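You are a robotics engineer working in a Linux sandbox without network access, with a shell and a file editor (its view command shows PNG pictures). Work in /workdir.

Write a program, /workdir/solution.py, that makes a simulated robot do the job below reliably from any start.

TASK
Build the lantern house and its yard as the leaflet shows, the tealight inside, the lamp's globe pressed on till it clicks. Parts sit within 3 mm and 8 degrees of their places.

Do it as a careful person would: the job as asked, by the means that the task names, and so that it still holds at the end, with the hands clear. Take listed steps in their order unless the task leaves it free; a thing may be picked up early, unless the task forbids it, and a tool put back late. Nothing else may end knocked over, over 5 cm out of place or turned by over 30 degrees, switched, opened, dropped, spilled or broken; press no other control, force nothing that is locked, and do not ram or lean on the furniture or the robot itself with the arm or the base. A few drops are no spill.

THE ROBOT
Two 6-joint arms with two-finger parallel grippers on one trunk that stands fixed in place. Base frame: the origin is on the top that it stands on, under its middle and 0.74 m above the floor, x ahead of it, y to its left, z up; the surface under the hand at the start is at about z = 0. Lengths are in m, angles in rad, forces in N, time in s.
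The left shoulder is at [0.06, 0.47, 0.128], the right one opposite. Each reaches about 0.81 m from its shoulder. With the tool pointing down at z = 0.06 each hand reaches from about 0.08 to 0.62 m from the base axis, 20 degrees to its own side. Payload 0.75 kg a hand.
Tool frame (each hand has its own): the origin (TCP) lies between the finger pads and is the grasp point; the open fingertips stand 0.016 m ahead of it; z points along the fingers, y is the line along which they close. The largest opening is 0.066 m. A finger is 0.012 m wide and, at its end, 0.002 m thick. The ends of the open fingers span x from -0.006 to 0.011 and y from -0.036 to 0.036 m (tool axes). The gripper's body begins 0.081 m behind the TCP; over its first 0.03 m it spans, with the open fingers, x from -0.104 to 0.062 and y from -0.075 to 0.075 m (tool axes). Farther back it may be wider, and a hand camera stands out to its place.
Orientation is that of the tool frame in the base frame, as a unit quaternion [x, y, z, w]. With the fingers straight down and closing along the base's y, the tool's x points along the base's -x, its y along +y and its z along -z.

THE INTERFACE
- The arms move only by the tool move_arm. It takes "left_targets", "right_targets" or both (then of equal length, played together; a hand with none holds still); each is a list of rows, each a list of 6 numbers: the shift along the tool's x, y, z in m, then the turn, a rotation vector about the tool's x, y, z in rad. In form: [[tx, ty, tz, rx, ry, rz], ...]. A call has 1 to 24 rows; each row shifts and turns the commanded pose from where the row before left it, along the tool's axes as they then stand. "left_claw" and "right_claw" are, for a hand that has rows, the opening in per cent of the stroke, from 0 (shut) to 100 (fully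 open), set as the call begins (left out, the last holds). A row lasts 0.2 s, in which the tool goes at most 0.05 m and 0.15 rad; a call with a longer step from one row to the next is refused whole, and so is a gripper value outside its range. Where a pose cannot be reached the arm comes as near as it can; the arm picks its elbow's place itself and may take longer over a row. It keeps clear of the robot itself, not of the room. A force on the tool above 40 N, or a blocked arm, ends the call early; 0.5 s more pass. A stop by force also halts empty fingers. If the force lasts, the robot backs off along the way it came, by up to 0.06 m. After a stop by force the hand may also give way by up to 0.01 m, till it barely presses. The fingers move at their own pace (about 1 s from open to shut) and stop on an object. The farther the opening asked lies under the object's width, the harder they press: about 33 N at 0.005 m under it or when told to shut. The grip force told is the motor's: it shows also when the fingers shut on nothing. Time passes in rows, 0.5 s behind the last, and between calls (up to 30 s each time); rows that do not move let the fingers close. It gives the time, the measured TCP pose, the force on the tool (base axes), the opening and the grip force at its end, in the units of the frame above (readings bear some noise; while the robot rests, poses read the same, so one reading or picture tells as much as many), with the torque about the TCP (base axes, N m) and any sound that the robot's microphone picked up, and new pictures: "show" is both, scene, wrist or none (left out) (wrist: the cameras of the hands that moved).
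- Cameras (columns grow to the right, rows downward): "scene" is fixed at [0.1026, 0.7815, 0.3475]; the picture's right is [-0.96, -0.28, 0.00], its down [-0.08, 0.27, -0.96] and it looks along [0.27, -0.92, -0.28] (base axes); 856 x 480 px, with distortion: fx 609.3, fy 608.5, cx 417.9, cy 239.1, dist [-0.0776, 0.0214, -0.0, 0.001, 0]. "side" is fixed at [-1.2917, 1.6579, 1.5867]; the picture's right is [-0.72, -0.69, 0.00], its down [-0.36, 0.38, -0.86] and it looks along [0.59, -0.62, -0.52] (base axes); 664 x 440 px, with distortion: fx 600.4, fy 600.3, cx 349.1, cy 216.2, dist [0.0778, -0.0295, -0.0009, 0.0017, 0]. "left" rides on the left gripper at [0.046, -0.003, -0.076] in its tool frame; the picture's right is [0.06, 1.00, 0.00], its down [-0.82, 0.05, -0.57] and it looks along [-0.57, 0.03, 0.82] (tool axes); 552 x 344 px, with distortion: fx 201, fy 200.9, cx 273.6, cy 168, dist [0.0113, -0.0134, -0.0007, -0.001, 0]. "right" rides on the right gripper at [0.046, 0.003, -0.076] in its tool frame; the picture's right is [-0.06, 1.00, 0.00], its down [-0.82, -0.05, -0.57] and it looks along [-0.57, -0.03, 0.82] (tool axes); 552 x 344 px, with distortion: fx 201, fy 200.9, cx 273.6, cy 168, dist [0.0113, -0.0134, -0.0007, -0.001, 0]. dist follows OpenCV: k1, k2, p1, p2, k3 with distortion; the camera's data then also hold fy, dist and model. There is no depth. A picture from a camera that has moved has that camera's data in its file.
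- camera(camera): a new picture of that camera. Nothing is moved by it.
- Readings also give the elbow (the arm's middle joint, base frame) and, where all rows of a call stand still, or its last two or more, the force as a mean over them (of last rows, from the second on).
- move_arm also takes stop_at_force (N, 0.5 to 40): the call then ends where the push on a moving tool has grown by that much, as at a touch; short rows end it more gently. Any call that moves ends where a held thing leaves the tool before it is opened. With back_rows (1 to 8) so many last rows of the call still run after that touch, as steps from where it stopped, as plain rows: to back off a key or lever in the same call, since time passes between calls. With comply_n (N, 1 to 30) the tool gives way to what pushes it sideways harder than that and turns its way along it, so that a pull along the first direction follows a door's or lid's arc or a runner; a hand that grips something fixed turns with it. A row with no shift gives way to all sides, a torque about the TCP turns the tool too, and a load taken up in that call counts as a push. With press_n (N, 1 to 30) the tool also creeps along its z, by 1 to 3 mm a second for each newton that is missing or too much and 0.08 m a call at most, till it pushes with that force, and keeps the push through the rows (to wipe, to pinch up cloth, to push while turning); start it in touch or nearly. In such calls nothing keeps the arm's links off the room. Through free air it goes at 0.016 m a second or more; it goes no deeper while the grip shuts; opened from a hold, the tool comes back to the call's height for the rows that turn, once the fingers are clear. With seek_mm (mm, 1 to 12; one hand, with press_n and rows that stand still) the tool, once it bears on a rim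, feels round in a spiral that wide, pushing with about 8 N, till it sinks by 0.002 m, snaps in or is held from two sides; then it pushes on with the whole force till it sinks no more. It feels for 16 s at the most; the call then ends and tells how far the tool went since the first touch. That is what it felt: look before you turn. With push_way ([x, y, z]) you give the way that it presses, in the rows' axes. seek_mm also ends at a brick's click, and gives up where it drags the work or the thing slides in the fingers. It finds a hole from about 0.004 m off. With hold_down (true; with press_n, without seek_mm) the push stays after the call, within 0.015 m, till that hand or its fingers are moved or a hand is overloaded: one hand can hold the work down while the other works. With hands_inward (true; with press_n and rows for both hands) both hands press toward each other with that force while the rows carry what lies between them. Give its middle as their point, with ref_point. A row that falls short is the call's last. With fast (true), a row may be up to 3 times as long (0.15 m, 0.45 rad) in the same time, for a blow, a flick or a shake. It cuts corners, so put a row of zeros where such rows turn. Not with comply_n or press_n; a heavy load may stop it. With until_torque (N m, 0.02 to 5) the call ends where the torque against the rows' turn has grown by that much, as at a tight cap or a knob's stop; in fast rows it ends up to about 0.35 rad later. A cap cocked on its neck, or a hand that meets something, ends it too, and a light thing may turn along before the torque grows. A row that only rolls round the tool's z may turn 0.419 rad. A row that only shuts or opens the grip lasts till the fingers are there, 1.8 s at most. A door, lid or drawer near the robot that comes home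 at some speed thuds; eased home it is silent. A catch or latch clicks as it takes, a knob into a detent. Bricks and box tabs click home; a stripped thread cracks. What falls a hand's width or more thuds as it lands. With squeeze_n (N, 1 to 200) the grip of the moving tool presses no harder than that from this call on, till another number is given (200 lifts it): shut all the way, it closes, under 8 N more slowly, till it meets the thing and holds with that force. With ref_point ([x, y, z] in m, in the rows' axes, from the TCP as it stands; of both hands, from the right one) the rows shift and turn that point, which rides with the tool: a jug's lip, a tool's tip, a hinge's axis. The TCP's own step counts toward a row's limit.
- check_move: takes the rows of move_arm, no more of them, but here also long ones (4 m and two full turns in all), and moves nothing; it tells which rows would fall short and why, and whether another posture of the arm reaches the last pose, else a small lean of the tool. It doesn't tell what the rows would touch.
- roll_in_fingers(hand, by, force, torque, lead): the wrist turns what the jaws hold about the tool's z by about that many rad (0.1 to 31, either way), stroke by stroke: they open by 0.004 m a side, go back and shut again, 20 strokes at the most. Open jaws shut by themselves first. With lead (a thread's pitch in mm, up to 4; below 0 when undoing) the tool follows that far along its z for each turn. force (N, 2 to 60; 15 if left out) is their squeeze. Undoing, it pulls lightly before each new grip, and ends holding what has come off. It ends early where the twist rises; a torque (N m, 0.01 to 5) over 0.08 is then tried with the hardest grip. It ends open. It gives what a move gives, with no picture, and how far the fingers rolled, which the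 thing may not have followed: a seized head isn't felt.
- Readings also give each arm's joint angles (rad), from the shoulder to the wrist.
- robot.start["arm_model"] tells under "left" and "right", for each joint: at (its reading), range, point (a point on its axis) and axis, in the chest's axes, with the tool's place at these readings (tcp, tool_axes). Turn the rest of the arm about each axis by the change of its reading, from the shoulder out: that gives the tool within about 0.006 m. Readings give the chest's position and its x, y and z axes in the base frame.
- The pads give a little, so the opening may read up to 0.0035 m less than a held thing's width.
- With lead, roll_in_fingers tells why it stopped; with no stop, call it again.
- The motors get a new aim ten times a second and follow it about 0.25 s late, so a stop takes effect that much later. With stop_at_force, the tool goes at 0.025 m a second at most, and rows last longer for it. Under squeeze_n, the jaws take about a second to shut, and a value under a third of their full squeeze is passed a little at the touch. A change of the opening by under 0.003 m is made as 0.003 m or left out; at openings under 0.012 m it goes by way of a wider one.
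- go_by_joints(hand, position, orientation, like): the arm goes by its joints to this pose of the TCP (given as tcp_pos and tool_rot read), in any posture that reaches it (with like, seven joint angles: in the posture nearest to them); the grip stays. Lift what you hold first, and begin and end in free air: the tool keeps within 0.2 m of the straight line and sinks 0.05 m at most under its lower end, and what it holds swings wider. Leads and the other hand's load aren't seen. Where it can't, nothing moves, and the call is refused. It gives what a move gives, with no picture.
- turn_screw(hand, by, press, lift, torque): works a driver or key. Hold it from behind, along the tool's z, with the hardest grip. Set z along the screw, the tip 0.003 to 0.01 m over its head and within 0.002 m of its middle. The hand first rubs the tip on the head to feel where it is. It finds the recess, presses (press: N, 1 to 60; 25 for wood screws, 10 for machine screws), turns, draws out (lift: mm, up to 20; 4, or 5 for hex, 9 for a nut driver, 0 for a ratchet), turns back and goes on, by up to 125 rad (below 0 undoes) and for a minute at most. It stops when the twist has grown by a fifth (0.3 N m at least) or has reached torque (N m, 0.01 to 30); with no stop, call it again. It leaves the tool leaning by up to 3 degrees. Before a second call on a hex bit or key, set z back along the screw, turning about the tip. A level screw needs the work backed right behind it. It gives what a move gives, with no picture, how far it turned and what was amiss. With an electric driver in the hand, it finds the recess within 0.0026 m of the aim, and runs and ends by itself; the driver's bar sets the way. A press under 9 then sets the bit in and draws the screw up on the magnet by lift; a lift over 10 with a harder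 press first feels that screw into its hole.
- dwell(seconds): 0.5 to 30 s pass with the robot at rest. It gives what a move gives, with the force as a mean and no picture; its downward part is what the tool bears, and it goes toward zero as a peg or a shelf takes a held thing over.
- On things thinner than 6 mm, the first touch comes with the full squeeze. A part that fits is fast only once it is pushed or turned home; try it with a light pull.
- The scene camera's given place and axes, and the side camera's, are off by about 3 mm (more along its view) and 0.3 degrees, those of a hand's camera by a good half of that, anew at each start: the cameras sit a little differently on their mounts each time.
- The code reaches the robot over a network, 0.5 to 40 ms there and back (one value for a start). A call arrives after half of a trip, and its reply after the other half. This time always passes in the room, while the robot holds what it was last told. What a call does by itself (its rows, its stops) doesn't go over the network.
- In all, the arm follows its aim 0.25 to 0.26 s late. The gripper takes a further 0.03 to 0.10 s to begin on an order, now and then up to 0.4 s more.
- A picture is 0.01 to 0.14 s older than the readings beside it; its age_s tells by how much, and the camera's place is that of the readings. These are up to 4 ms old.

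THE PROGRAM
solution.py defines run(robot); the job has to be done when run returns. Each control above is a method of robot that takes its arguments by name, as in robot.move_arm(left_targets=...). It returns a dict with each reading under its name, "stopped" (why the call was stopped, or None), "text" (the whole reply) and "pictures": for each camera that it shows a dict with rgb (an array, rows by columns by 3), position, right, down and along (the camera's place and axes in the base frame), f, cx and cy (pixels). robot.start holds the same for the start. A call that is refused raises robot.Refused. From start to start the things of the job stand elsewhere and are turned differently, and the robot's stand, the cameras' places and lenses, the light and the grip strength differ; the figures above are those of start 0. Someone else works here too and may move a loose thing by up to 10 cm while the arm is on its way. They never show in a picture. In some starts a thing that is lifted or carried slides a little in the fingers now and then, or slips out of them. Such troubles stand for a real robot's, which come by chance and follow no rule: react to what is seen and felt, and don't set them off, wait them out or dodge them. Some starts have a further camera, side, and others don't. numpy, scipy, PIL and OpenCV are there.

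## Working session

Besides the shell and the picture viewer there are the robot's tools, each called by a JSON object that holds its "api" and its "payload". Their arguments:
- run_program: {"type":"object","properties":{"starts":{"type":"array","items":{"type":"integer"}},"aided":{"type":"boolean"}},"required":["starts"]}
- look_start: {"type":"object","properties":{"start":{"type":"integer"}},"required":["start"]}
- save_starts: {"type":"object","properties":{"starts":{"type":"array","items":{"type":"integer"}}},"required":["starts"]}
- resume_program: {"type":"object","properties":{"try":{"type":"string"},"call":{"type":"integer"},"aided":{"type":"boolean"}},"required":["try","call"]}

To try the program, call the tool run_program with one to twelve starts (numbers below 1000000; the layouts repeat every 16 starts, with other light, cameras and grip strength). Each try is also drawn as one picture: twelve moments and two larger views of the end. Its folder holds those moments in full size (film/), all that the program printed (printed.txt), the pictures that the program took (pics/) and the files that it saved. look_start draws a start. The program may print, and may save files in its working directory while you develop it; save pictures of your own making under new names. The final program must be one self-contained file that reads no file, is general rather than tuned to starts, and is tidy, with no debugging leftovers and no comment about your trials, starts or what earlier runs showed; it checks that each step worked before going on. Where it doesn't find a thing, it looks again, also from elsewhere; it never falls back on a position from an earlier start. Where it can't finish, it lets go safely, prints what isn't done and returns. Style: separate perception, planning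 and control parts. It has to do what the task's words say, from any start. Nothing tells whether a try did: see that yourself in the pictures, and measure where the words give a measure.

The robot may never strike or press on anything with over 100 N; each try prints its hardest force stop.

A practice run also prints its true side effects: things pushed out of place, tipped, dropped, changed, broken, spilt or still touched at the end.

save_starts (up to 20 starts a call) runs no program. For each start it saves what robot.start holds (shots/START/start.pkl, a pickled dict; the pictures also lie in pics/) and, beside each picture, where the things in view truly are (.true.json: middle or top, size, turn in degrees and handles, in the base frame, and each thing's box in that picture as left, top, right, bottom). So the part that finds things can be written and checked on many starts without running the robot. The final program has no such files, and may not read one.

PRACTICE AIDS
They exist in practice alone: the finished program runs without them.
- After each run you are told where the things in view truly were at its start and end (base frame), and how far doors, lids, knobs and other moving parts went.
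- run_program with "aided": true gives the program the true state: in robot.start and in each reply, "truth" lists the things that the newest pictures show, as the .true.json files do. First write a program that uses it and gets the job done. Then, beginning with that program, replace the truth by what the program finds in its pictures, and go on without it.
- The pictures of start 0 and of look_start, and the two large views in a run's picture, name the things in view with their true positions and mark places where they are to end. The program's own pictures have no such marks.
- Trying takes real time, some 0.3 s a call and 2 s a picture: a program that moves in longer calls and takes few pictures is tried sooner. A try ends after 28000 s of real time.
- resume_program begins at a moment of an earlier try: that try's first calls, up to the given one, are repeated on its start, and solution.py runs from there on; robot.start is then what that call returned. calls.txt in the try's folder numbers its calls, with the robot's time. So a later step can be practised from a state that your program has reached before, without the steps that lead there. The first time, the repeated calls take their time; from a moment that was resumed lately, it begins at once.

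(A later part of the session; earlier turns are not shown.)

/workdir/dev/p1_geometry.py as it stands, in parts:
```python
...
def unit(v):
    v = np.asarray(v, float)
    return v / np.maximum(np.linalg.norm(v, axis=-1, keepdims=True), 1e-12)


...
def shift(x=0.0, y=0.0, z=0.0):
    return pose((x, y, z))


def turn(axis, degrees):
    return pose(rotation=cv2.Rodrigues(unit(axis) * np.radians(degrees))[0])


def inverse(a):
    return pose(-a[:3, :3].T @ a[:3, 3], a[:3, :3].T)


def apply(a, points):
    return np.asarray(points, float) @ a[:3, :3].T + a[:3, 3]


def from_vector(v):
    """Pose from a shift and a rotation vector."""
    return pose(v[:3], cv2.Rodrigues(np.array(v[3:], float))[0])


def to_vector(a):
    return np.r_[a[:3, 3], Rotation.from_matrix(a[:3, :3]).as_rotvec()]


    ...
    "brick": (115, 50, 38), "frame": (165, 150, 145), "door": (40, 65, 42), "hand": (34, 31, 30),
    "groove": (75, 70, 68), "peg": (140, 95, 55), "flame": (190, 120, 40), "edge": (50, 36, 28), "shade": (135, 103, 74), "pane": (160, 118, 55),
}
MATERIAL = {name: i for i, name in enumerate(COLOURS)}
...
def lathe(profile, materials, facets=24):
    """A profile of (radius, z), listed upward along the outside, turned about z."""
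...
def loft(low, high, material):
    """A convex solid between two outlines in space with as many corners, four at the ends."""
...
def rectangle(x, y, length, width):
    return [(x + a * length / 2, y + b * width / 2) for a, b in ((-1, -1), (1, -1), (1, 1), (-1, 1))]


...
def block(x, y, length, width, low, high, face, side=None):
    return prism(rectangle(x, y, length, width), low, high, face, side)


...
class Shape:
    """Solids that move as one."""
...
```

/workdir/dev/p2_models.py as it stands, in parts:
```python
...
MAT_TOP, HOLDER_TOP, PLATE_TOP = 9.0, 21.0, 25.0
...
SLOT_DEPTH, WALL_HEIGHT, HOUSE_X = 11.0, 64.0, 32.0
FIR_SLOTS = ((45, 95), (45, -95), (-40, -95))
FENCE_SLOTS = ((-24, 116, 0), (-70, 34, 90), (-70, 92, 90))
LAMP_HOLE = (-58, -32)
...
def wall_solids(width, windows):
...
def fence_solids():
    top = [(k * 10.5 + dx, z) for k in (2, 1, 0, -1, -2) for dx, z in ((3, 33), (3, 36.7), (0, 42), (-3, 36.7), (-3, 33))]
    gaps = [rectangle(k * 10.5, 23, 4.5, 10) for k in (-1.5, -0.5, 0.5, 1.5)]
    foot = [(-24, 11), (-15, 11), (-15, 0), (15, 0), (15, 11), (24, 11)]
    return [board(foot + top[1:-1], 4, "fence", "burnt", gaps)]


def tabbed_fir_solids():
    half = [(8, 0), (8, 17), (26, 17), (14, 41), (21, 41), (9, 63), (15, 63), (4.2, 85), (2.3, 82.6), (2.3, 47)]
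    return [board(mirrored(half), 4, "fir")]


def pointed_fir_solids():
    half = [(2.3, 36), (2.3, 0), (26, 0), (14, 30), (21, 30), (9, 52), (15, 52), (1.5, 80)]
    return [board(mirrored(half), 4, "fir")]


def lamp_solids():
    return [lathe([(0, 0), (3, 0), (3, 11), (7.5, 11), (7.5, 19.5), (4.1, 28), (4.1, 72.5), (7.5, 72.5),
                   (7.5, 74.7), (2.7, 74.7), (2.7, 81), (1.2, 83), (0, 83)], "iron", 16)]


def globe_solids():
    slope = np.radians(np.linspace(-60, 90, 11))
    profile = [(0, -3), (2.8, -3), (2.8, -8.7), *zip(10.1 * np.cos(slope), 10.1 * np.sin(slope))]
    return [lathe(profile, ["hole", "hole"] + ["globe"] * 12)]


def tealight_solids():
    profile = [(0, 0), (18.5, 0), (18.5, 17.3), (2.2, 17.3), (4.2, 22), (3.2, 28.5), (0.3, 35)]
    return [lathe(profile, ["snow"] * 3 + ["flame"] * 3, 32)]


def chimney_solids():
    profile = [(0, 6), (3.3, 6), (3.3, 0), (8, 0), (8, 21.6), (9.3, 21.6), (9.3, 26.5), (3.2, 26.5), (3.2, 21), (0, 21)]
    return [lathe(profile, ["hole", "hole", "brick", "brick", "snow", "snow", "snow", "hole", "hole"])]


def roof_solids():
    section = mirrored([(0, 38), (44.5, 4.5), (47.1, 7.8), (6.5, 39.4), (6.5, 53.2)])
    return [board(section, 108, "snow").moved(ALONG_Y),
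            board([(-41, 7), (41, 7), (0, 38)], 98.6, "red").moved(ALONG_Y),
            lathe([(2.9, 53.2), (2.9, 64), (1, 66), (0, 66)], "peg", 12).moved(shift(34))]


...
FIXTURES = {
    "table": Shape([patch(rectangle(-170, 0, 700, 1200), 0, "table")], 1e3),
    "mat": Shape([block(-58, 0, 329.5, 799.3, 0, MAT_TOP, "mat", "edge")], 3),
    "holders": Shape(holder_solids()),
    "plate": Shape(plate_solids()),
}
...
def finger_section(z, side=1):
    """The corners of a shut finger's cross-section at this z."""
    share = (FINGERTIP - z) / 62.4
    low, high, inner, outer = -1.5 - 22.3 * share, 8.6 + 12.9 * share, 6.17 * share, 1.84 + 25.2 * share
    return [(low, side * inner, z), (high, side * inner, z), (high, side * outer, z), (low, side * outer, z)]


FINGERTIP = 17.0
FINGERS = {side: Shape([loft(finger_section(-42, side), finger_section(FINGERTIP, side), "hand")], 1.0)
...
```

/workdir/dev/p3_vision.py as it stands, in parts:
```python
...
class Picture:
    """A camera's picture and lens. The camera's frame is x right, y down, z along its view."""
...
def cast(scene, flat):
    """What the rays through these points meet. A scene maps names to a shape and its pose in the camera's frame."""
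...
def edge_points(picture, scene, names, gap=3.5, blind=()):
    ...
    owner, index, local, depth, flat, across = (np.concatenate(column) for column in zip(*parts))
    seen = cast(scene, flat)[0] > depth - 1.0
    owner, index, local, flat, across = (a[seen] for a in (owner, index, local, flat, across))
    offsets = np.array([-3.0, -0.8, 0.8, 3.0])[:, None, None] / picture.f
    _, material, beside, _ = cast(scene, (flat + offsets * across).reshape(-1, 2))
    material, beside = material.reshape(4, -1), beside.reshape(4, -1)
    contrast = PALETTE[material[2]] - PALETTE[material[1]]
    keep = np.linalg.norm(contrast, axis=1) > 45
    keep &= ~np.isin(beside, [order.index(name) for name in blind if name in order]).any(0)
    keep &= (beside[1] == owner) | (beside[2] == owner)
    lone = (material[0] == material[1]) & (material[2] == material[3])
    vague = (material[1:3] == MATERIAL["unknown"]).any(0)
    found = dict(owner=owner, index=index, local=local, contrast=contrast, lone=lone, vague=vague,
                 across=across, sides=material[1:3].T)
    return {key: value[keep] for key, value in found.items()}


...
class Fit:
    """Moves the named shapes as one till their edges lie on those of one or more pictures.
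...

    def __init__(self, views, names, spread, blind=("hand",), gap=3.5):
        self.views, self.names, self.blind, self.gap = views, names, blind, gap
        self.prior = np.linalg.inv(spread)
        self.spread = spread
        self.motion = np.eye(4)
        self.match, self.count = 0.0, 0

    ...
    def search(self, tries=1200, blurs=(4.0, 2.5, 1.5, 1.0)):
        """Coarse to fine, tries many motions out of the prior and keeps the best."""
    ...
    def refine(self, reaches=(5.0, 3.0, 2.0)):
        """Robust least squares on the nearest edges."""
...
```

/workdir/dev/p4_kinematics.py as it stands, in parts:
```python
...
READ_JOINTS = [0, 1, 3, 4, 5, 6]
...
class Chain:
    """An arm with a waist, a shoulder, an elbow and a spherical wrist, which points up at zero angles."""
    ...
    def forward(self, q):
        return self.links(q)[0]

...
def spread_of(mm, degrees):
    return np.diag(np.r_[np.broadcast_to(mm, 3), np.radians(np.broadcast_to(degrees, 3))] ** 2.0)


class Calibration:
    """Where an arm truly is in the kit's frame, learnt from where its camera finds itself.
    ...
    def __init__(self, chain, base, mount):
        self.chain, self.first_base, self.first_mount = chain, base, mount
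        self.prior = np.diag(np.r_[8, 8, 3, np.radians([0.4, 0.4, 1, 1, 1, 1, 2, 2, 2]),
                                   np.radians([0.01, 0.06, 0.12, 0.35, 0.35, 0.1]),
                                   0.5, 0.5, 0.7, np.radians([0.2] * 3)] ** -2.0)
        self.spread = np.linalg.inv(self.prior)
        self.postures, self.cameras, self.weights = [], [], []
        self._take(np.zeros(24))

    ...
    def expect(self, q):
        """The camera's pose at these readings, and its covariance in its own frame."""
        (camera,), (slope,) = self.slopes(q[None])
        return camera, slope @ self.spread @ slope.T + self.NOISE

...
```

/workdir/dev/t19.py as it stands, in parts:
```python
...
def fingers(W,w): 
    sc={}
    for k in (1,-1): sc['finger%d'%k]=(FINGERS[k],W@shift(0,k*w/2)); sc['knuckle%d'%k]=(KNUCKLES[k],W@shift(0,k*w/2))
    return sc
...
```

View /workdir/v/a.png

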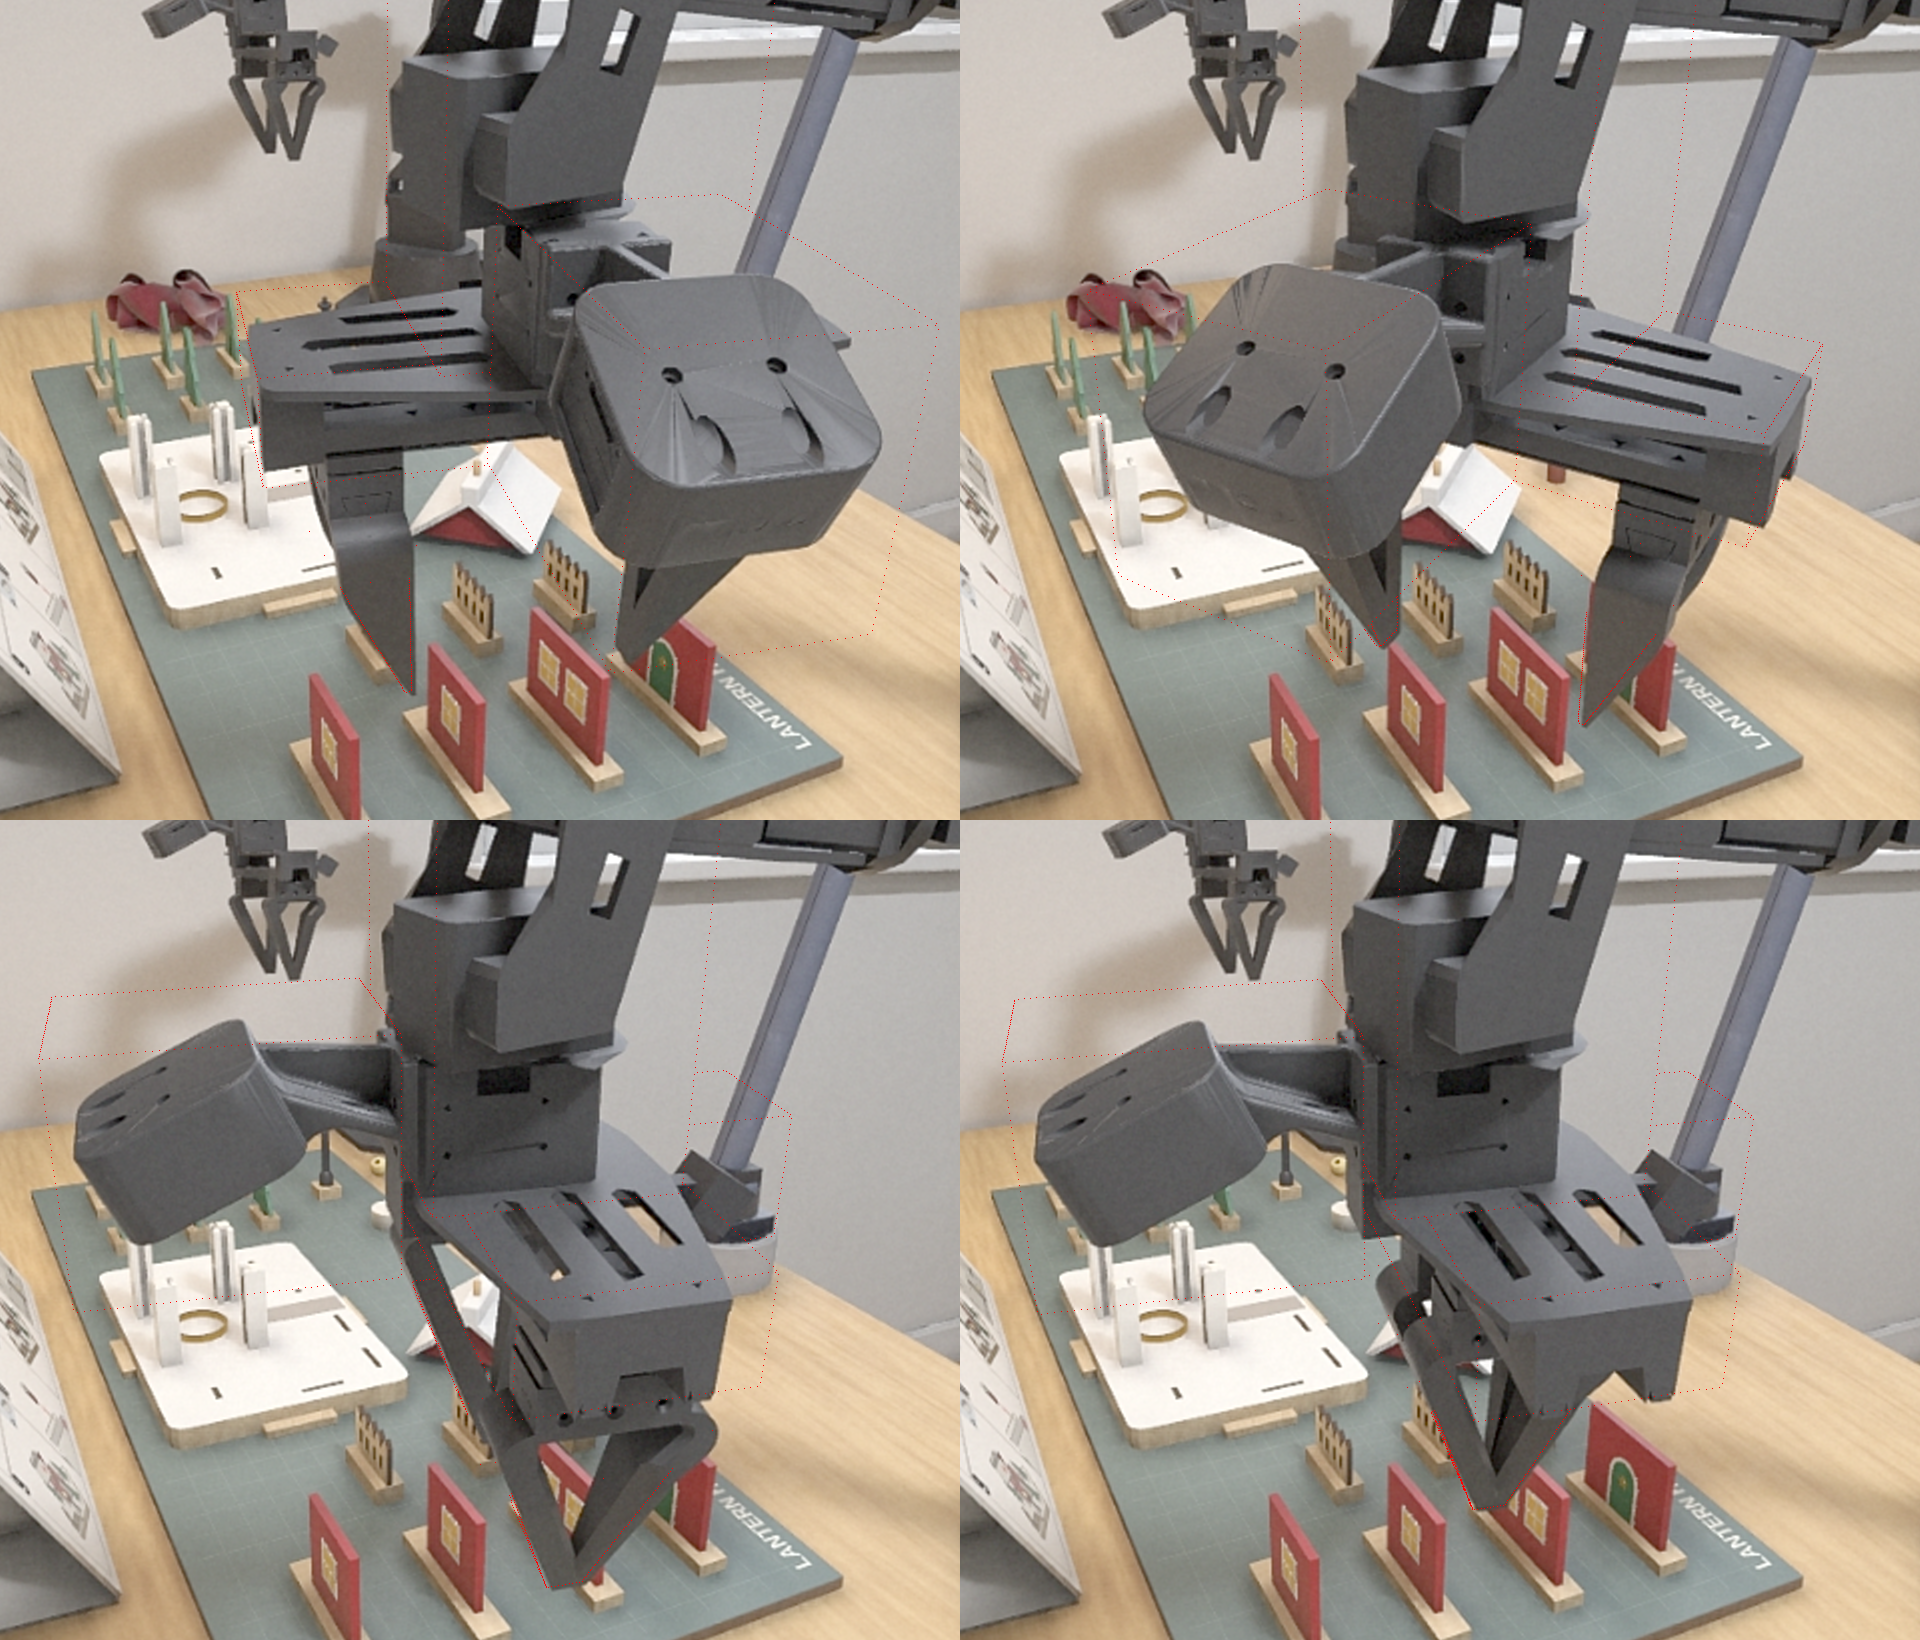

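```bash
cd /workdir/dev; python3 - <<'E'
s=open('p2_models.py').read()
a=s.index('FINGERTIP = 17.0')
s=s[:a]+'''FINGERTIP, FULL_OPENING = 16.0, 66.0
FINGERS = {side: Shape([loft(finger_section(-43, side), finger_section(FINGERTIP, side), "hand")], 1.0)
           for side in (1, -1)}
KNUCKLES = {side: Shape([block(0, side * 16.5, 52, 23, -61, -43, "arm"),
                         block(0, side * 16.5, 40, 24, -73, -61, "arm")], 1e3) for side in (1, -1)}
HAND_BLOCKS = ((0, 0, 56, 148, -97, -73), (-81, 0, 56, 48, -136, -83), (-38, 0, 30, 30, -132, -97),
               (46, 0, 32, 30, -106, -77), (0, 0, 50, 62, -225, -97))
HAND_BODY = Shape([block(*size, "arm") for size in HAND_BLOCKS], 1e3)
LINK = Shape([block(0, 0, 75, 90, -35, 335, "arm")], 1e3)
ARM_BASE = Shape([lathe([(0, -128), (105, -128), (105, -110), (78, -60), (65, 30), (0, 30)], "arm", 8)], 1e3)
TRUNK = Shape([lathe([(0, 0), (48, 0), (48, 70), (25, 110), (25, 400), (0, 400)], "arm", 8)], 1e3)
'''
open('p2_models.py','w').write(s)
s=open('p1_geometry.py').read()
s=s.replace('"groove": (75, 70, 68),','"arm": (34, 31, 30), "groove": (75, 70, 68),')
open('p1_geometry.py','w').write(s)
s=open('p3_vision.py').read()
s=s.replace("    keep &= ~np.isin(beside, [order.index(name) for name in blind if name in order]).any(0)\n","    keep &= ~np.isin(material, [MATERIAL[name] for name in blind]).any(0)\n")
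s=s.replace('blind=("hand",), gap=3.5','blind=("hand", "arm"), gap=3.5')
open('p3_vision.py','w').write(s)
s=open('p4_kinematics.py').read()
s=s.replace("np.r_[8, 8, 3, np.radians([0.4, 0.4, 1, 1, 1, 1, 2, 2, 2])","np.r_[10, 10, 4, np.radians([0.3, 0.3, 1, 0.6, 0.6, 0.6, 2.2, 2.2, 2.2])").replace("0.5, 0.5, 0.7, np.radians([0.2] * 3)","0.3, 0.3, 0.4, np.radians([0.2] * 3)")
open('p4_kinematics.py','w').write(s)
E
cat > p5_world.py <<'E'
from p4_kinematics import *
#--
# =====================================================================================
# Perception: what is known about the hands and the parts
# =====================================================================================

SIDES = ("left", "right")
EYE = np.eye(4)


class Kind:
    """A kind of part: its shape, which stands on its origin, and the turns that leave it looking the same."""

    def __init__(self, name, solids, turns=2):
        self.name, self.shape = name, Shape(solids, 1.0)
        self.turns = [turn(Z, 360 * k / turns) for k in range(turns)]
        self.box = np.array([self.shape.boxes[:, 0].min(0) + 0.1, self.shape.boxes[:, 1].max(0) - 0.1])
        self.middle, self.radius = self.box.mean(0), np.linalg.norm(self.box[1] - self.box[0]) / 2
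        points = self.shape.points
        self.points = points[np.unique(np.round(points / 4), axis=0, return_index=True)[1]]


TEALIGHT = Kind("tealight", tealight_solids(), 1)
DOOR_WALL = Kind("door wall", wall_solids(73, ()))
BACK_WALL = Kind("back wall", wall_solids(73, (-14, 14)))
SHORT_WALL = Kind("short wall", wall_solids(57, (0,)))
TABBED_FIR = Kind("tabbed fir half", tabbed_fir_solids())
POINTED_FIR = Kind("pointed fir half", pointed_fir_solids())
FENCE = Kind("fence", fence_solids())
LAMP = Kind("lamp post", lamp_solids(), 1)
GLOBE = Kind("globe", globe_solids(), 1)
ROOF = Kind("roof", roof_solids(), 1)
CHIMNEY = Kind("chimney", chimney_solids(), 1)


class Part:
    """One part: where it is to go, and where it is, if that is known."""

    def __init__(self, name, kind, goal, place=None):
        self.name, self.kind, self.goal, self.place = name, kind, goal, place
        self.hand, self.in_hand = None, None
        self.placed = False

    @property
    def pose(self):
        return self.hand.tool @ self.in_hand if self.hand else self.place


def leaflet():
    """The parts in the order in which they go in, with their places in the kit's holders."""
    def at(x, y, z, yaw=90):
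        return shift(x, y, z) @ turn(Z, yaw)

    sunk = PLATE_TOP - SLOT_DEPTH
    walls = ((DOOR_WALL, HOUSE_X - 32, 0, 90), (BACK_WALL, HOUSE_X + 32, 0, 90),
             (SHORT_WALL, HOUSE_X, -40, 0), (SHORT_WALL, HOUSE_X, 40, 0))
    roof = at(HOUSE_X, 0, PLATE_TOP + WALL_HEIGHT - 7, -90)
    return [
        Part("tealight", TEALIGHT, at(HOUSE_X, 0, PLATE_TOP)),
        *[Part(f"wall {i + 1}", kind, at(x, y, PLATE_TOP, yaw), at(-158 + 68 * i, 320, MAT_TOP))
          for i, (kind, x, y, yaw) in enumerate(walls)],
        *[Part(f"tabbed fir half {i + 1}", TABBED_FIR, at(x, y, sunk), at(-88 + 68 * i, -215, MAT_TOP))
          for i, (x, y) in enumerate(FIR_SLOTS)],
        *[Part(f"pointed fir half {i + 1}", POINTED_FIR, at(x, y, PLATE_TOP, 0), at(-88 + 68 * i, -320, MAT_TOP))
          for i, (x, y) in enumerate(FIR_SLOTS)],
        *[Part(f"fence {i + 1}", FENCE, at(x, y, sunk, yaw), at(-22 - 68 * i, 210, HOLDER_TOP - SLOT_DEPTH))
          for i, (x, y, yaw) in enumerate(FENCE_SLOTS)],
        Part("lamp post", LAMP, at(*LAMP_HOLE, sunk), at(-168, -260, HOLDER_TOP - SLOT_DEPTH)),
        Part("globe", GLOBE, at(*LAMP_HOLE, sunk + 74.7 + 8.7)),
        Part("roof", ROOF, roof),
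        Part("chimney", CHIMNEY, roof @ shift(34, 0, 53.2)),
    ]


def read_pose(reply, side):
    return pose(np.array(reply[side + "_tcp_pos"]) * 1000, Rotation.from_quat(reply[side + "_tool_rot"]).as_matrix())


def finger_scene(prefix, tool, opening):
    return {f"{prefix} {name} {side}": (shapes[side], tool @ shift(y=side * opening / 2))
            for name, shapes in (("finger", FINGERS), ("knuckle", KNUCKLES)) for side in (1, -1)}


def link_pose(start, end, across):
    along = unit(end - start)
    return pose(start, np.c_[np.cross(across, along), across, along])


class Hand:
    """What is known about one arm."""

    def __init__(self, start, side, base):
        self.side, self.chain = side, Chain(start, side)
        self.read(start)
        picture = Picture(start["pictures"][side])
        told = inverse(picture.told) @ self.reading
        fit = Fit([(picture, finger_scene("own", told, self.opening), told)], ["own finger 1", "own finger -1"],
                  spread_of(2, 0.2), blind=("arm",)).search().refine()
        self.calibration = Calibration(self.chain, base, inverse(told @ fit.motion))
        self.seen_at, self.residue = self.q, EYE

    def read(self, reply):
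        self.reading = read_pose(reply, self.side)
        self.q = self.chain.solve(self.reading)
        if np.isnan(self.q).any():
            self.q = np.array(reply[self.side + "_joint angles"])[READ_JOINTS] * self.chain.signs
        self.opening = reply[self.side + "_grip_width"] * 1000
        self.force = np.array(reply[self.side + "_wrist_force"], float)

    def correction(self):
        """What the last picture showed beyond the calibration; it holds near that posture."""
        return from_vector(to_vector(self.residue) * np.exp(-np.sum((self.q - self.seen_at) ** 2) / 0.3))

    @property
    def tool(self):
        return self.calibration.tool(self.q) @ self.correction()

    def solve(self, tool):
        return self.calibration.solve(tool @ inverse(self.correction()))

    def scene(self):
        _, points, axes = self.calibration.links(self.q)
        tool = self.tool
        return {**finger_scene(self.side, tool, self.opening), self.side + " hand": (HAND_BODY, tool),
                self.side + " base": (ARM_BASE, pose(points[1])),
                self.side + " upper arm": (LINK, link_pose(points[1], points[2], axes[1])),
                self.side + " forearm": (LINK, link_pose(points[2], points[4], axes[1]))}


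class View:
    """A picture, and the pose of the kit's frame in its camera's."""

    def __init__(self, picture, frame, scene):
        self.picture, self.frame, self.others = picture, frame, scene

    def scene(self, **changes):
        return {name: (shape, self.frame @ place) for name, (shape, place) in {**self.others, **changes}.items()}

    @property
    def eye(self):
        return inverse(self.frame)[:3, 3]


class World:
    """The kit, the parts and the hands, in the kit's frame."""

    def __init__(self, start):
        self.parts = leaflet()
        self.hands, self.trunk = {}, None
        picture = Picture(start["pictures"]["scene"])
        self.scene_frame = inverse(picture.told) @ shift(400)
        for tries, blurs, spread in ((6000, (6, 4, 2.5, 1.5), spread_of((60, 60, 3), (0.4, 0.4, 4))),
                                     (1500, (3, 1.5, 1), spread_of(6, 0.7))):
            view = View(picture, self.scene_frame, self.scene())
            fit = Fit([(picture, view.scene(), view.frame)], list(view.others), spread).search(tries, blurs).refine()
            self.scene_frame = view.frame @ fit.motion
        self.match = fit.match
        base = inverse(self.scene_frame) @ inverse(picture.told)
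        self.trunk = shift(*base[:2, 3]) @ turn(Z, np.degrees(np.arctan2(base[1, 0], base[0, 0])))
        self.hands = {side: Hand(start, side, self.trunk) for side in SIDES}

    def read(self, reply):
        for hand in self.hands.values():
            hand.read(reply)

    def part(self, name):
        return next(part for part in self.parts if part.name == name)

    def scene(self):
        scene = {name: (shape, EYE) for name, shape in FIXTURES.items()}
        scene.update({part.name: (part.kind.shape, part.pose) for part in self.parts if part.pose is not None})
        for hand in self.hands.values():
            scene.update(hand.scene())
        if self.hands:
            scene["trunk"] = (TRUNK, self.trunk)
        return scene

    def view(self, camera, data):
        """Takes in a picture. A hand's camera finds its own pose from the kit, which calibrates that arm."""
        picture = Picture(data)
        if camera not in self.hands:
            view = View(picture, self.scene_frame, self.scene())
            fit = Fit([(picture, view.scene(), view.frame)], list(FIXTURES), spread_of(1, 0.1)).refine((3, 2))
            view.frame = self.scene_frame = view.frame @ fit.motion
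            return view
        hand = self.hands[camera]
        expected, spread = hand.calibration.expect(hand.q)
        view = View(picture, inverse(expected), self.scene())
        carried = [name for name in view.others if name.startswith(camera)]
        carried += [part.name for part in self.parts if part.hand is hand]
        blur = picture.f * np.sqrt(np.trace(spread[3:, 3:]) + np.trace(spread[:3, :3]) / 200 ** 2)
        fit = Fit([(picture, view.scene(), EYE)], list(FIXTURES), 4 * spread)
        if blur > 1.2:
            rough = Fit(fit.views, [name for name in view.others if name not in carried], 2 * spread)
            fit.motion = rough.search(*((4000, (6, 4, 2.5, 1.5, 1)) if blur > 6 else (600, (2.5, 1.5, 1)))).motion
        fit.refine((5, 3, 2) if blur > 1.2 else (3, 2))
        hand.seen_at, hand.residue = hand.q, EYE
        view.match, view.count, view.moved = fit.match, fit.count, to_vector(fit.motion)
        if fit.match > 0.45 and fit.count > 40:
            found = expected @ inverse(fit.motion)
            hand.calibration.learn(hand.q, found, fit.spread)
            hand.residue = inverse(hand.calibration.tool(hand.q)) @ found @ inverse(hand.calibration.mount)
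        view.frame, view.others = inverse(hand.tool @ hand.calibration.mount), self.scene()
        return view


def fit_part(views, part, place, spread, pivot=None, search=False):
    """Fits a part's pose to some views. The spread is in the part's own axes, about the pivot."""
    centre = place @ pose(part.kind.middle if pivot is None else pivot)
    fit = Fit([(view.picture, view.scene(**{part.name: (part.kind.shape, place)}), view.frame @ centre)
               for view in views], [part.name], spread, gap=2.0)
    if search:
        fit.search()
    fit.refine((4, 2.5, 2))
    fit.pose = centre @ fit.motion @ inverse(centre) @ place
    return fit
E
cat > p7_planning.py <<'E'
from p5_world import *
#--
# =====================================================================================
# Planning: free room, routes and viewpoints
# =====================================================================================

CELL = 2.0
MAP_ORIGIN, MAP_SIZE = np.array([-560.0, -660.0]), (420, 660)
MARGINS = (26.0, 18.0, 12.0, 8.0, 5.0, 3.0, 1.0)
ELBOW_REACH_Y = 525.0


def heights_of(shape, place):
    """The cells of the map that a shape covers, and its height over each."""
    corners = apply(place, np.concatenate([solid.quads.reshape(-1, 3) for solid in shape.solids]))
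    low, high = (np.clip((edge[:2] - MAP_ORIGIN) / CELL + pad, 0, MAP_SIZE).astype(int)
                 for edge, pad in ((corners.min(0), 0), (corners.max(0), 2)))
    cells = np.s_[low[0]:high[0], low[1]:high[1]]
    grid = np.mgrid[cells].transpose(1, 2, 0) * CELL + MAP_ORIGIN
    above = np.array([*corners.mean(0)[:2], 1e5])
    rays = (np.c_[grid.reshape(-1, 2), np.zeros(grid[..., 0].size)] - above) / above[2]
    depth = shape.cast(apply(inverse(place), above), rays @ place[:3, :3])[0]
    return cells, np.maximum(above[2] - depth, 0).reshape(grid.shape[:2])


def surface_points(corners, spacing):
    """Points on the surface of a solid given by the four corners of each of its two ends."""
    a = np.array(corners, float)[:, (0, 1, 3, 2)].reshape(2, 2, 2, 3)
    steps = [np.linspace(0, 1, 2 + int(np.linalg.norm(np.diff(a, axis=k), axis=-1).mean() / spacing)) for k in range(3)]
    grid = np.stack(np.meshgrid(*steps), -1).reshape(-1, 3)
    u, v, w = (np.c_[1 - t, t] for t in grid[((grid == 0) | (grid == 1)).any(1)].T)
    return np.einsum("ni,nj,nk,ijkx->nx", u, v, w, a)


def block_points(x, y, length, width, low, high, spacing):
    return surface_points([[(*p, z) for p in rectangle(x, y, length, width)] for z in (low, high)], spacing)


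FINGER_POINTS = np.concatenate([surface_points([finger_section(FINGERTIP), finger_section(-8)], 4),
                                surface_points([finger_section(-8), finger_section(-43)], 7),
                                block_points(0, 16.5, 52, 23, -73, -43, 11)])
BODY_POINTS = np.concatenate([block_points(*size, 16) for size in HAND_BLOCKS])
FINGER_BALLS = np.array([(3, 1, 11, 7), (2, 3, 1, 10), (1, 7, -13, 15), (0, 12, -32, 23), (0, 16, -57, 29)], float)
BODY_BALLS = np.array([(0, -55, -85, 31), (0, -19, -85, 33), (0, 19, -85, 33), (0, 55, -85, 31), (46, 0, -91, 24),
                       (-82, 0, -109, 36), (-40, 0, -114, 26), (0, 0, -122, 38), (0, 0, -162, 38)], float)


def hand_points(opening):
    finger = FINGER_POINTS + (0, opening / 2, 0)
    return np.concatenate([finger, finger * (1, -1, 1), BODY_POINTS])


def hand_balls(opening):
    finger = FINGER_BALLS + (0, opening / 2, 0, 0)
    return np.concatenate([finger, finger * (1, -1, 1, 1), BODY_BALLS])


def placed_points(poses, points):
    return points.astype(np.float32) @ np.swapaxes(poses[..., :3, :3], -1, -2).astype(np.float32) \
        + poses[..., None, :3, 3].astype(np.float32)


def gap_between(a, b):
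    """The least gap between two sets of balls, (..., n, 4) and (..., m, 4)."""
    apart = a[..., :, None, :3] - b[..., None, :, :3]
    return (np.sqrt(np.einsum("...i,...i", apart, apart)) - a[..., :, None, 3] - b[..., None, :, 3]).min((-2, -1))


def with_radius(points, radius):
    return np.concatenate([points, np.broadcast_to(radius, points.shape[:-1])[..., None]], -1)


class Room:
    """The heights of all that stands on the table, grown by several margins."""

    def __init__(self, heights):
        self.heights = heights
        self.grown = [cv2.dilate(heights, np.ones((2 * int(np.ceil(m / CELL)) + 1,) * 2, np.uint8)).ravel() + m
                      for m in MARGINS]

    @staticmethod
    def cells(points):
        i, j = (np.clip((points[..., k] - MAP_ORIGIN[k]) / CELL + 0.5, 0, MAP_SIZE[k] - 1).astype(np.int32) for k in (0, 1))
        return i * MAP_SIZE[1] + j

    def clearance(self, points):
        """The widest margin that all points of each set, (sets, n, 3), keep."""
        cells, z = self.cells(points).ravel(), points[..., 2].ravel()
        out, within = np.full(len(points), MARGINS[0]), np.arange(len(z))
        for grown, less in zip(self.grown, (*MARGINS[1:], -1)):
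            within = within[z[within] < grown[cells[within]]]
            out[within // points.shape[1]] = less
        return out

    def in_sight(self, eyes, target, free=12.0):
        share = np.linspace(0, 1, 80)[:, None]
        line = target + share * (eyes[:, None] - target)
        hidden = (line[..., 2] < self.heights.ravel()[self.cells(line)]) & (np.linalg.norm(line - target, axis=2) > free)
        return ~hidden.any(1)


class Mover:
    """One arm as the planner sees it: its opening and load, and the room and the other arm to keep clear of."""

    def __init__(self, hand, room, opening, load=None, other=None):
        self.hand, self.room, self.other = hand, room, other
        self.points, self.balls = hand_points(opening), hand_balls(opening)
        if load is not None:
            kind, in_hand = load
            self.points = np.concatenate([self.points, apply(in_hand, kind.points)])
            self.balls = np.concatenate([[(*apply(in_hand, kind.middle), kind.radius)], self.balls])

    def bodies(self, q):
        """The tool's poses, and balls that cover the hand and the arm."""
        tool, joints, _ = self.hand.calibration.links(q)
        share = np.linspace(0, 1, 7)[:, None]
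        shoulder, elbow, wrist = (joints[..., k, None, :] for k in (1, 2, 4))
        links = np.concatenate([with_radius(shoulder + share * (elbow - shoulder), np.r_[75, [48] * 6]),
                                with_radius(elbow + share[1:] * (wrist - elbow), 36)], -2)
        return tool, with_radius(placed_points(tool, self.balls[:, :3]), self.balls[:, 3]), links

    def ease(self, q):
        """How far, in radians, each posture is from the joints' ends and the arm's singular postures."""
        chain = self.hand.chain
        room = np.minimum(q - chain.limits[:, 0], chain.limits[:, 1] - q).min(-1) - 0.08
        room = np.minimum(room, np.minimum(q[..., 2] - chain.straight - 0.3, q[..., 4] - 0.25))
        elbow = self.hand.calibration.links(np.nan_to_num(q))[1][..., 2, :]
        room = np.minimum(room, np.minimum((ELBOW_REACH_Y - np.abs(elbow[..., 1])) / 100, q[..., 1] + 0.55))
        return np.nan_to_num(room, nan=-1.0)

    def clearance(self, q):
        """The least gap to anything, for an array of postures."""
        tool, hand, links = self.bodies(q)
        gap = self.room.clearance(placed_points(tool, self.points))
        gap = np.minimum(gap, self.room.clearance(links[:, 8:, :3] - (0, 0, 36)))
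        gap = np.minimum(gap, gap_between(hand[:, :-2], links[:, :-2]) + 10)
        if self.other is not None:
            gap = np.minimum(gap, gap_between(np.concatenate([hand, links], 1), self.other) - 10)
        return gap

    def travel(self, a, b):
        """About how many millimetres the hand goes between postures."""
        return np.linalg.norm((b - a) * (450, 450, 350, 170, 200, 110), axis=-1)

    def route(self, start, goal, rng):
        """Postures that lead from one to the other, in straight lines of the joints, or None."""
        ends = np.array([start, goal])
        end_gaps, end_ease = self.clearance(ends), min(0, self.ease(ends).min())
        known = {}

        def free(i, j):
            if (i, j) not in known:
                line = np.linspace(nodes[i], nodes[j], 2 + int(self.travel(nodes[i], nodes[j]) / 14))
                needed = (end_gaps - 0.1 + 0.12 * np.maximum(self.travel(line[:, None], ends) - 25, 0)).min(1)
                known[i, j] = (self.ease(line).min() >= end_ease - 0.05
                               and (self.clearance(line) >= np.minimum(needed, 17.9)).all())
            return known[i, j]

        nodes = ends
        if free(0, 1):
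            return [goal]
        between = start + rng.choice([0, 0.5, 1], (600, 1)) * (goal - start)
        tools = self.hand.calibration.tool(between + rng.normal(size=(600, 6)) * rng.uniform(0, 0.3, (600, 1)))
        tools[:, :3, 3] += rng.normal(size=(600, 3)) * (25, 25, 0) + rng.uniform(20, 150, (600, 1)) * Z
        tools[:, :3, 3] += rng.uniform(0, 0.3, (600, 1)) * (self.bodies(start)[2][0, :3] - tools[:, :3, 3]) * (1, 1, 0)
        vias = self.hand.calibration.solve(tools)
        vias = vias[self.ease(vias) > 0]
        nodes = np.concatenate([ends, vias[self.clearance(vias) >= 18][:120]])
        out, home = self.travel(start, nodes), self.travel(nodes, goal)
        lengths = (out[:, None] + self.travel(nodes[:, None], nodes) + home + 60 * (1 - np.eye(len(nodes))))[2:, 2:]
        for k in np.argsort(lengths, axis=None)[:4000]:
            i, j = np.add(np.unravel_index(k, lengths.shape), 2)
            if free(0, i) and free(j, 1) and (i == j or free(i, j)):
                return [*nodes[[i] if i == j else [i, j]], goal]
            if len(known) > 500:
                break
        return None


class Planner:
    def __init__(self, world):
        self.world, self.rng = world, np.random.default_rng(0)
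        x, y = np.mgrid[:MAP_SIZE[0], :MAP_SIZE[1]] * CELL + MAP_ORIGIN[:, None, None]
        easel = np.where((x > 124) & (np.abs(y) < 430), np.minimum(6 + 1.7 * (x - 124), 340), 0)
        cloths = np.where((np.abs(y) > 408) & (x > -170), 70, 0)
        self.ground = np.maximum(easel, cloths).astype(np.float32)
        bases = [(ARM_BASE, world.trunk @ pose(hand.chain.shoulder)) for hand in world.hands.values()]
        for shape, place in [(shape, EYE) for shape in FIXTURES.values()] + bases + [(TRUNK, world.trunk)]:
            cells, heights = heights_of(shape, place)
            self.ground[cells] = np.maximum(self.ground[cells], heights)
        self.covers, self.rooms = {}, {}

    def room(self, without=()):
        """The room as it stands, but for what is held and the given parts."""
        parts = [part for part in self.world.parts if part.place is not None and not part.hand and part not in without]
        keys = tuple((part.name, part.place.round(1).tobytes()) for part in parts)
        if keys not in self.rooms:
            heights = self.ground.copy()
            for part, key in zip(parts, keys):
                if key not in self.covers:
                    self.covers[key] = heights_of(part.kind.shape, part.place)
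                cells, cover = self.covers[key]
                heights[cells] = np.maximum(heights[cells], cover)
            self.rooms = {**dict(list(self.rooms.items())[-3:]), keys: Room(heights)}
        return self.rooms[keys]

    def mover(self, side, opening=None, without=(), alone=False):
        """An arm with what it holds now."""
        hand = self.world.hands[side]
        load = next(((part.kind, part.in_hand) for part in self.world.parts if part.hand is hand), None)
        mover = Mover(hand, self.room(without), hand.opening if opening is None else opening, load)
        if not alone:
            other = self.mover(SIDES[side == "left"], without=without, alone=True)
            mover.other = np.concatenate(other.bodies(other.hand.q)[1:])
        return mover

    def viewpoints(self, side, target, distances, cost, count=4000):
        """Postures, best first, from which a hand's camera sees a point beyond its fingers.

        cost(ways, distances) rates the directions from the point to the camera.
        """
        mover, rng = self.mover(side), self.rng
        ways = unit(rng.normal(size=(count, 3)))
        ways[:, 2] = np.abs(ways[:, 2])
        distance = rng.uniform(*distances, count)
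        spot = unit(np.c_[rng.uniform(-0.35, 0.35, count), rng.uniform(-0.55, -0.38, count), np.ones(count)])
        across = unit(np.cross(ways, rng.normal(size=(count, 3))))
        right = unit(np.cross(Y, spot))
        cameras = np.tile(EYE, (count, 1, 1))
        cameras[:, :3, :3] = (np.stack([across, np.cross(-ways, across), -ways], 2)
                              @ np.stack([right, np.cross(spot, right), spot], 1))
        cameras[:, :3, 3] = target + ways * distance[:, None]
        q = mover.hand.calibration.solve(cameras @ inverse(mover.hand.calibration.mount))
        keep = np.flatnonzero(mover.ease(q) > 0.05)
        keep = keep[np.argsort(cost(ways[keep], distance[keep]) + mover.travel(mover.hand.q, q[keep]) / 500)][:300]
        if not len(keep):
            return []
        keep = keep[(mover.clearance(q[keep]) >= 18) & mover.room.in_sight(cameras[keep, :3, 3], target)]
        return q[keep]
E
cat > p8_control.py <<'E'
from p7_planning import *
#--
# =====================================================================================
# Control: moving an arm with soft, sticking joints
# =====================================================================================

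CLAW_PERCENT, CLAW_OPENING = (0, 10, 25, 50, 75, 100), (0, 5.9, 16.1, 33, 49.1, 66)


class Trouble(Exception):
    """A step that did not work out."""


class Arm:
    """Drives one arm. Each joint stops short of its aim by a lag that depends on the way it turns."""

    def __init__(self, robot, world, planner, side):
        self.robot, self.world, self.planner, self.side = robot, world, planner, side
        self.hand = world.hands[side]
        self.commanded, self.aim = self.hand.reading, self.hand.q
        self.lag = np.array([[-3, -28, -8, -6, -6, -6], [3, 12, 8, 6, 6, 6]]) / 1000

    def send(self, aims, opening=None, **options):
        """Leads the aim through these postures, a row each. Tells whether the arm got through."""
        for first in range(0, len(aims), 24):
            rows = []
            for self.aim in aims[first:first + 24]:
                target = self.hand.chain.forward(self.aim)
                rows.append([float(v) for v in to_vector(inverse(self.commanded) @ target) / (1000, 1000, 1000, 1, 1, 1)])
                self.commanded = target
            claw = {} if opening is None else {self.side + "_claw": float(np.interp(opening, CLAW_OPENING, CLAW_PERCENT))}
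            self.reply = self.robot.move_arm(**{self.side + "_targets": rows}, **claw, **options)
            self.world.read(self.reply)
            if self.reply["stopped"] or "as far as the arm can" in self.reply["text"]:
                self.commanded, self.aim = self.hand.reading, self.hand.q
                return False
        return True

    def rows(self, corners, step):
        """Postures from the aim through the corners, evenly spaced but slower at both ends."""
        corners = np.array([self.aim, *corners])
        fine = np.concatenate([np.linspace(a, b, 30, endpoint=False) for a, b in zip(corners, corners[1:])] + [corners[-1:]])
        tools = self.hand.chain.forward(fine)
        moves = np.linalg.inv(tools[:-1]) @ tools[1:]
        lengths = np.maximum(np.linalg.norm(moves[:, :3, 3], axis=1) / step,
                             Rotation.from_matrix(moves[:, :3, :3]).magnitude() / min(0.135, step / 150))
        run = np.r_[0, np.cumsum(lengths + 1e-9)]
        shares = [1.0] if run[-1] < 0.3 else [0.5, *[1.0] * max(0, int(np.ceil(run[-1] - 1.2))), 0.5, 0.2]
        marks = np.cumsum(shares) / np.sum(shares) * run[-1]
        return np.array([np.interp(marks, run, joint) for joint in fine.T]).T

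    def lead(self, start, goal):
        """By how much the aim has to lead, for the joints to get from one posture to another."""
        share = np.clip(0.5 + (goal - start) / 0.002, 0, 1)
        return self.lag[0] + share * (self.lag[1] - self.lag[0])

    def follow(self, postures, step=45.0, learn=True, **options):
        """Goes through postures in straight lines of the joints."""
        before, corners = self.hand.q, []
        for start, goal in zip([before, *postures], postures):
            lead = self.lead(start, goal)
            corners += [start + 0.1 * (goal - start) + lead, goal + lead]
        through = self.send(self.rows(corners, step), **options)
        if through and learn:
            self.learn(start, goal)
        return through

    def learn(self, start, goal):
        """Takes the lag of the joints that moved, or that should have."""
        lag, way = self.aim - self.hand.q, np.sign(goal - start)
        for joint in np.flatnonzero(np.abs(goal - start) > 0.001):
            self.lag[int(way[joint] > 0), joint] = lag[joint]
        self.lag = np.clip(self.lag, -0.06, 0.06)

    def go(self, posture, opening=None, without=()):
        """Takes a clear route to a posture."""
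        widest = max(self.hand.opening, opening or 0)
        route = self.planner.mover(self.side, widest, without).route(self.hand.q, posture, self.planner.rng)
        if route is None:
            raise Trouble(f"the {self.side} arm finds no clear route")
        if not self.follow(route, opening=opening):
            raise Trouble(f"the {self.side} arm was stopped on its way")

    def line(self, tool, step=20.0, **options):
        """Moves the tool in a straight line."""
        here = self.hand.tool
        move = to_vector(inverse(here) @ tool)
        count = 1 + int(np.linalg.norm(move * (1, 1, 1, 200, 200, 200)) / 25)
        postures = self.hand.solve(np.array([here @ from_vector(move * k / count) for k in range(1, count + 1)]))
        if np.isnan(postures).any():
            raise Trouble(f"out of the {self.side} arm's reach")
        return self.follow(postures, step, **options)

    def grip(self, opening, **options):
        self.send([self.aim] * 3, opening, **options)

    def look(self):
        reply = self.robot.camera(camera=self.side)
        self.world.read(reply)
        return self.world.view(self.side, reply["pictures"][self.side])
E
cat > devlog.py <<'E'
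import pickle,time,os,numpy as np
class Logged:
    """records every call and reply"""
    def __init__(s,robot):
        s.robot,s.start,s.Refused=robot,robot.start,robot.Refused; s.n=0; s.f=open('log.pkl','wb'); s.t0=time.time(); s.dump('start',{},robot.start); s.note=None
    def dump(s,name,kw,r): pickle.dump((name,kw,r,time.time()-s.t0),s.f); s.f.flush()
    def mark(s,tag,**kw): s.dump('mark',dict(tag=tag,**kw),None)
    def __getattr__(s,name):
        if name.startswith('__'): raise AttributeError(name)
        def call(**kw):
            r=getattr(s.robot,name)(**kw); s.n+=1; s.last=r; s.dump(name,kw,r); return r
        return call
def read_log(run):
    f=open(f'/workdir/runs/{run}/log.pkl','rb')
    while True:
        try: yield pickle.load(f)
        except EOFError: return
def extra(r): return [l for l in r['text'].split('\n') if not l.startswith(('t:','left_','right_','chest','left joints','right joints'))]
def vec(v): return np.round(np.r_[v[:3],np.degrees(v[3:])],2).tolist()
E
cat > t20.py <<'E'
from p8_control import *
from devlog import *; import json
for k in range(16):
    st=pickle.load(open(f'../shots/{k}/start.pkl','rb')); t=time.time(); w=World(st); t1=time.time()-t
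    out=[k,round(w.match,2),vec(to_vector(inverse(w.trunk)))]
    for s in SIDES:
        v=w.view(s,st['pictures'][s]); out+=[round(v.match,2),v.count,vec(v.moved)[3:]]
    t2=time.time()-t; p=Planner(w); p.room(); print(*out,round(t1,1),round(t2,1),round(time.time()-t,1))
E
python3 t20.py
```

```text
0 0.8 [421.43, -33.77, 0.0, 0.0, 0.0, 0.07] 0.74 732 [1.47, -0.05, 1.32] 0.77 603 [-0.4, -1.41, -3.13] 7.0 9.1 9.4
1 0.77 [423.88, -30.96, 0.0, 0.0, 0.0, 0.16] 0.73 628 [1.81, -1.21, -0.78] 0.67 562 [-0.47, -1.37, -3.85] 6.7 9.2 9.5
2 0.78 [427.64, -32.74, 0.0, 0.0, 0.0, 0.17] 0.75 665 [1.02, 0.62, 2.02] 0.82 580 [-2.81, -0.52, 0.65] 4.8 6.4 6.8
3 0.77 [364.1, 14.25, 0.0, 0.0, 0.0, -0.26] 0.76 764 [-0.55, 1.11, -0.58] 0.76 543 [-0.15, 0.88, 0.64] 4.8 7.1 7.5
4 0.68 [378.91, -27.45, 0.0, 0.0, 0.0, 0.23] 0.76 824 [-0.81, 3.75, 0.34] 0.79 632 [1.46, -0.1, -0.15] 3.6 6.1 6.4
5 0.71 [379.07, -33.7, 0.0, 0.0, 0.0, 0.39] 0.65 685 [-2.39, 2.14, -1.22] 0.85 822 [2.04, -1.52, -0.2] 3.0 6.7 7.0
6 0.71 [419.58, -26.5, 0.0, 0.0, 0.0, 0.34] 0.78 717 [-0.91, -0.3, -2.35] 0.8 658 [-2.18, -1.86, -2.13] 5.2 7.3 7.6
7 0.77 [432.11, -30.23, 0.0, 0.0, 0.0, 0.39] 0.74 779 [2.38, -0.07, 3.85] 0.73 494 [-2.2, -1.12, 1.0] 4.6 7.1 7.5
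8 0.78 [421.89, -33.26, 0.0, 0.0, 0.0, 0.17] 0.74 679 [-3.06, -2.07, 2.91] 0.69 588 [-0.4, -4.22, -1.19] 4.7 6.7 7.0
9 0.74 [421.67, -28.74, 0.0, 0.0, 0.0, 0.31] 0.78 628 [-2.71, -1.48, -2.76] 0.67 553 [1.39, -2.62, -1.35] 5.4 7.8 8.2
10 0.79 [427.16, -32.3, 0.0, 0.0, 0.0, 0.29] 0.74 707 [0.86, -2.54, 1.69] 0.76 460 [2.65, 1.21, 0.76] 4.1 5.9 6.2
11 0.79 [376.05, 19.7, 0.0, 0.0, 0.0, 0.16] 0.7 763 [1.33, 0.76, -1.41] 0.8 624 [-1.28, 0.54, -0.37] 5.1 7.5 7.8
12 0.82 [413.19, -39.6, 0.0, 0.0, 0.0, -0.24] 0.73 698 [-0.01, 4.49, -1.2] 0.7 458 [-0.84, 0.69, -0.92] 4.1 6.0 6.3
13 0.79 [427.64, -35.46, 0.0, 0.0, 0.0, 0.09] 0.78 653 [2.94, -3.0, -1.35] 0.78 692 [5.67, 0.08, -1.34] 4.9 7.2 7.5
14 0.77 [423.22, -86.1, 0.0, 0.0, 0.0, -0.11] 0.84 336 [-0.17, 1.7, 1.23] 0.81 456 [-0.5, 1.53, -2.27] 4.1 5.6 6.0
15 0.76 [425.11, -88.93, 0.0, 0.0, 0.0, 0.27] 0.78 622 [-0.44, 0.58, -1.62] 0.67 536 [1.87, -0.63, -0.53] 7.0 10.2 10.6
```

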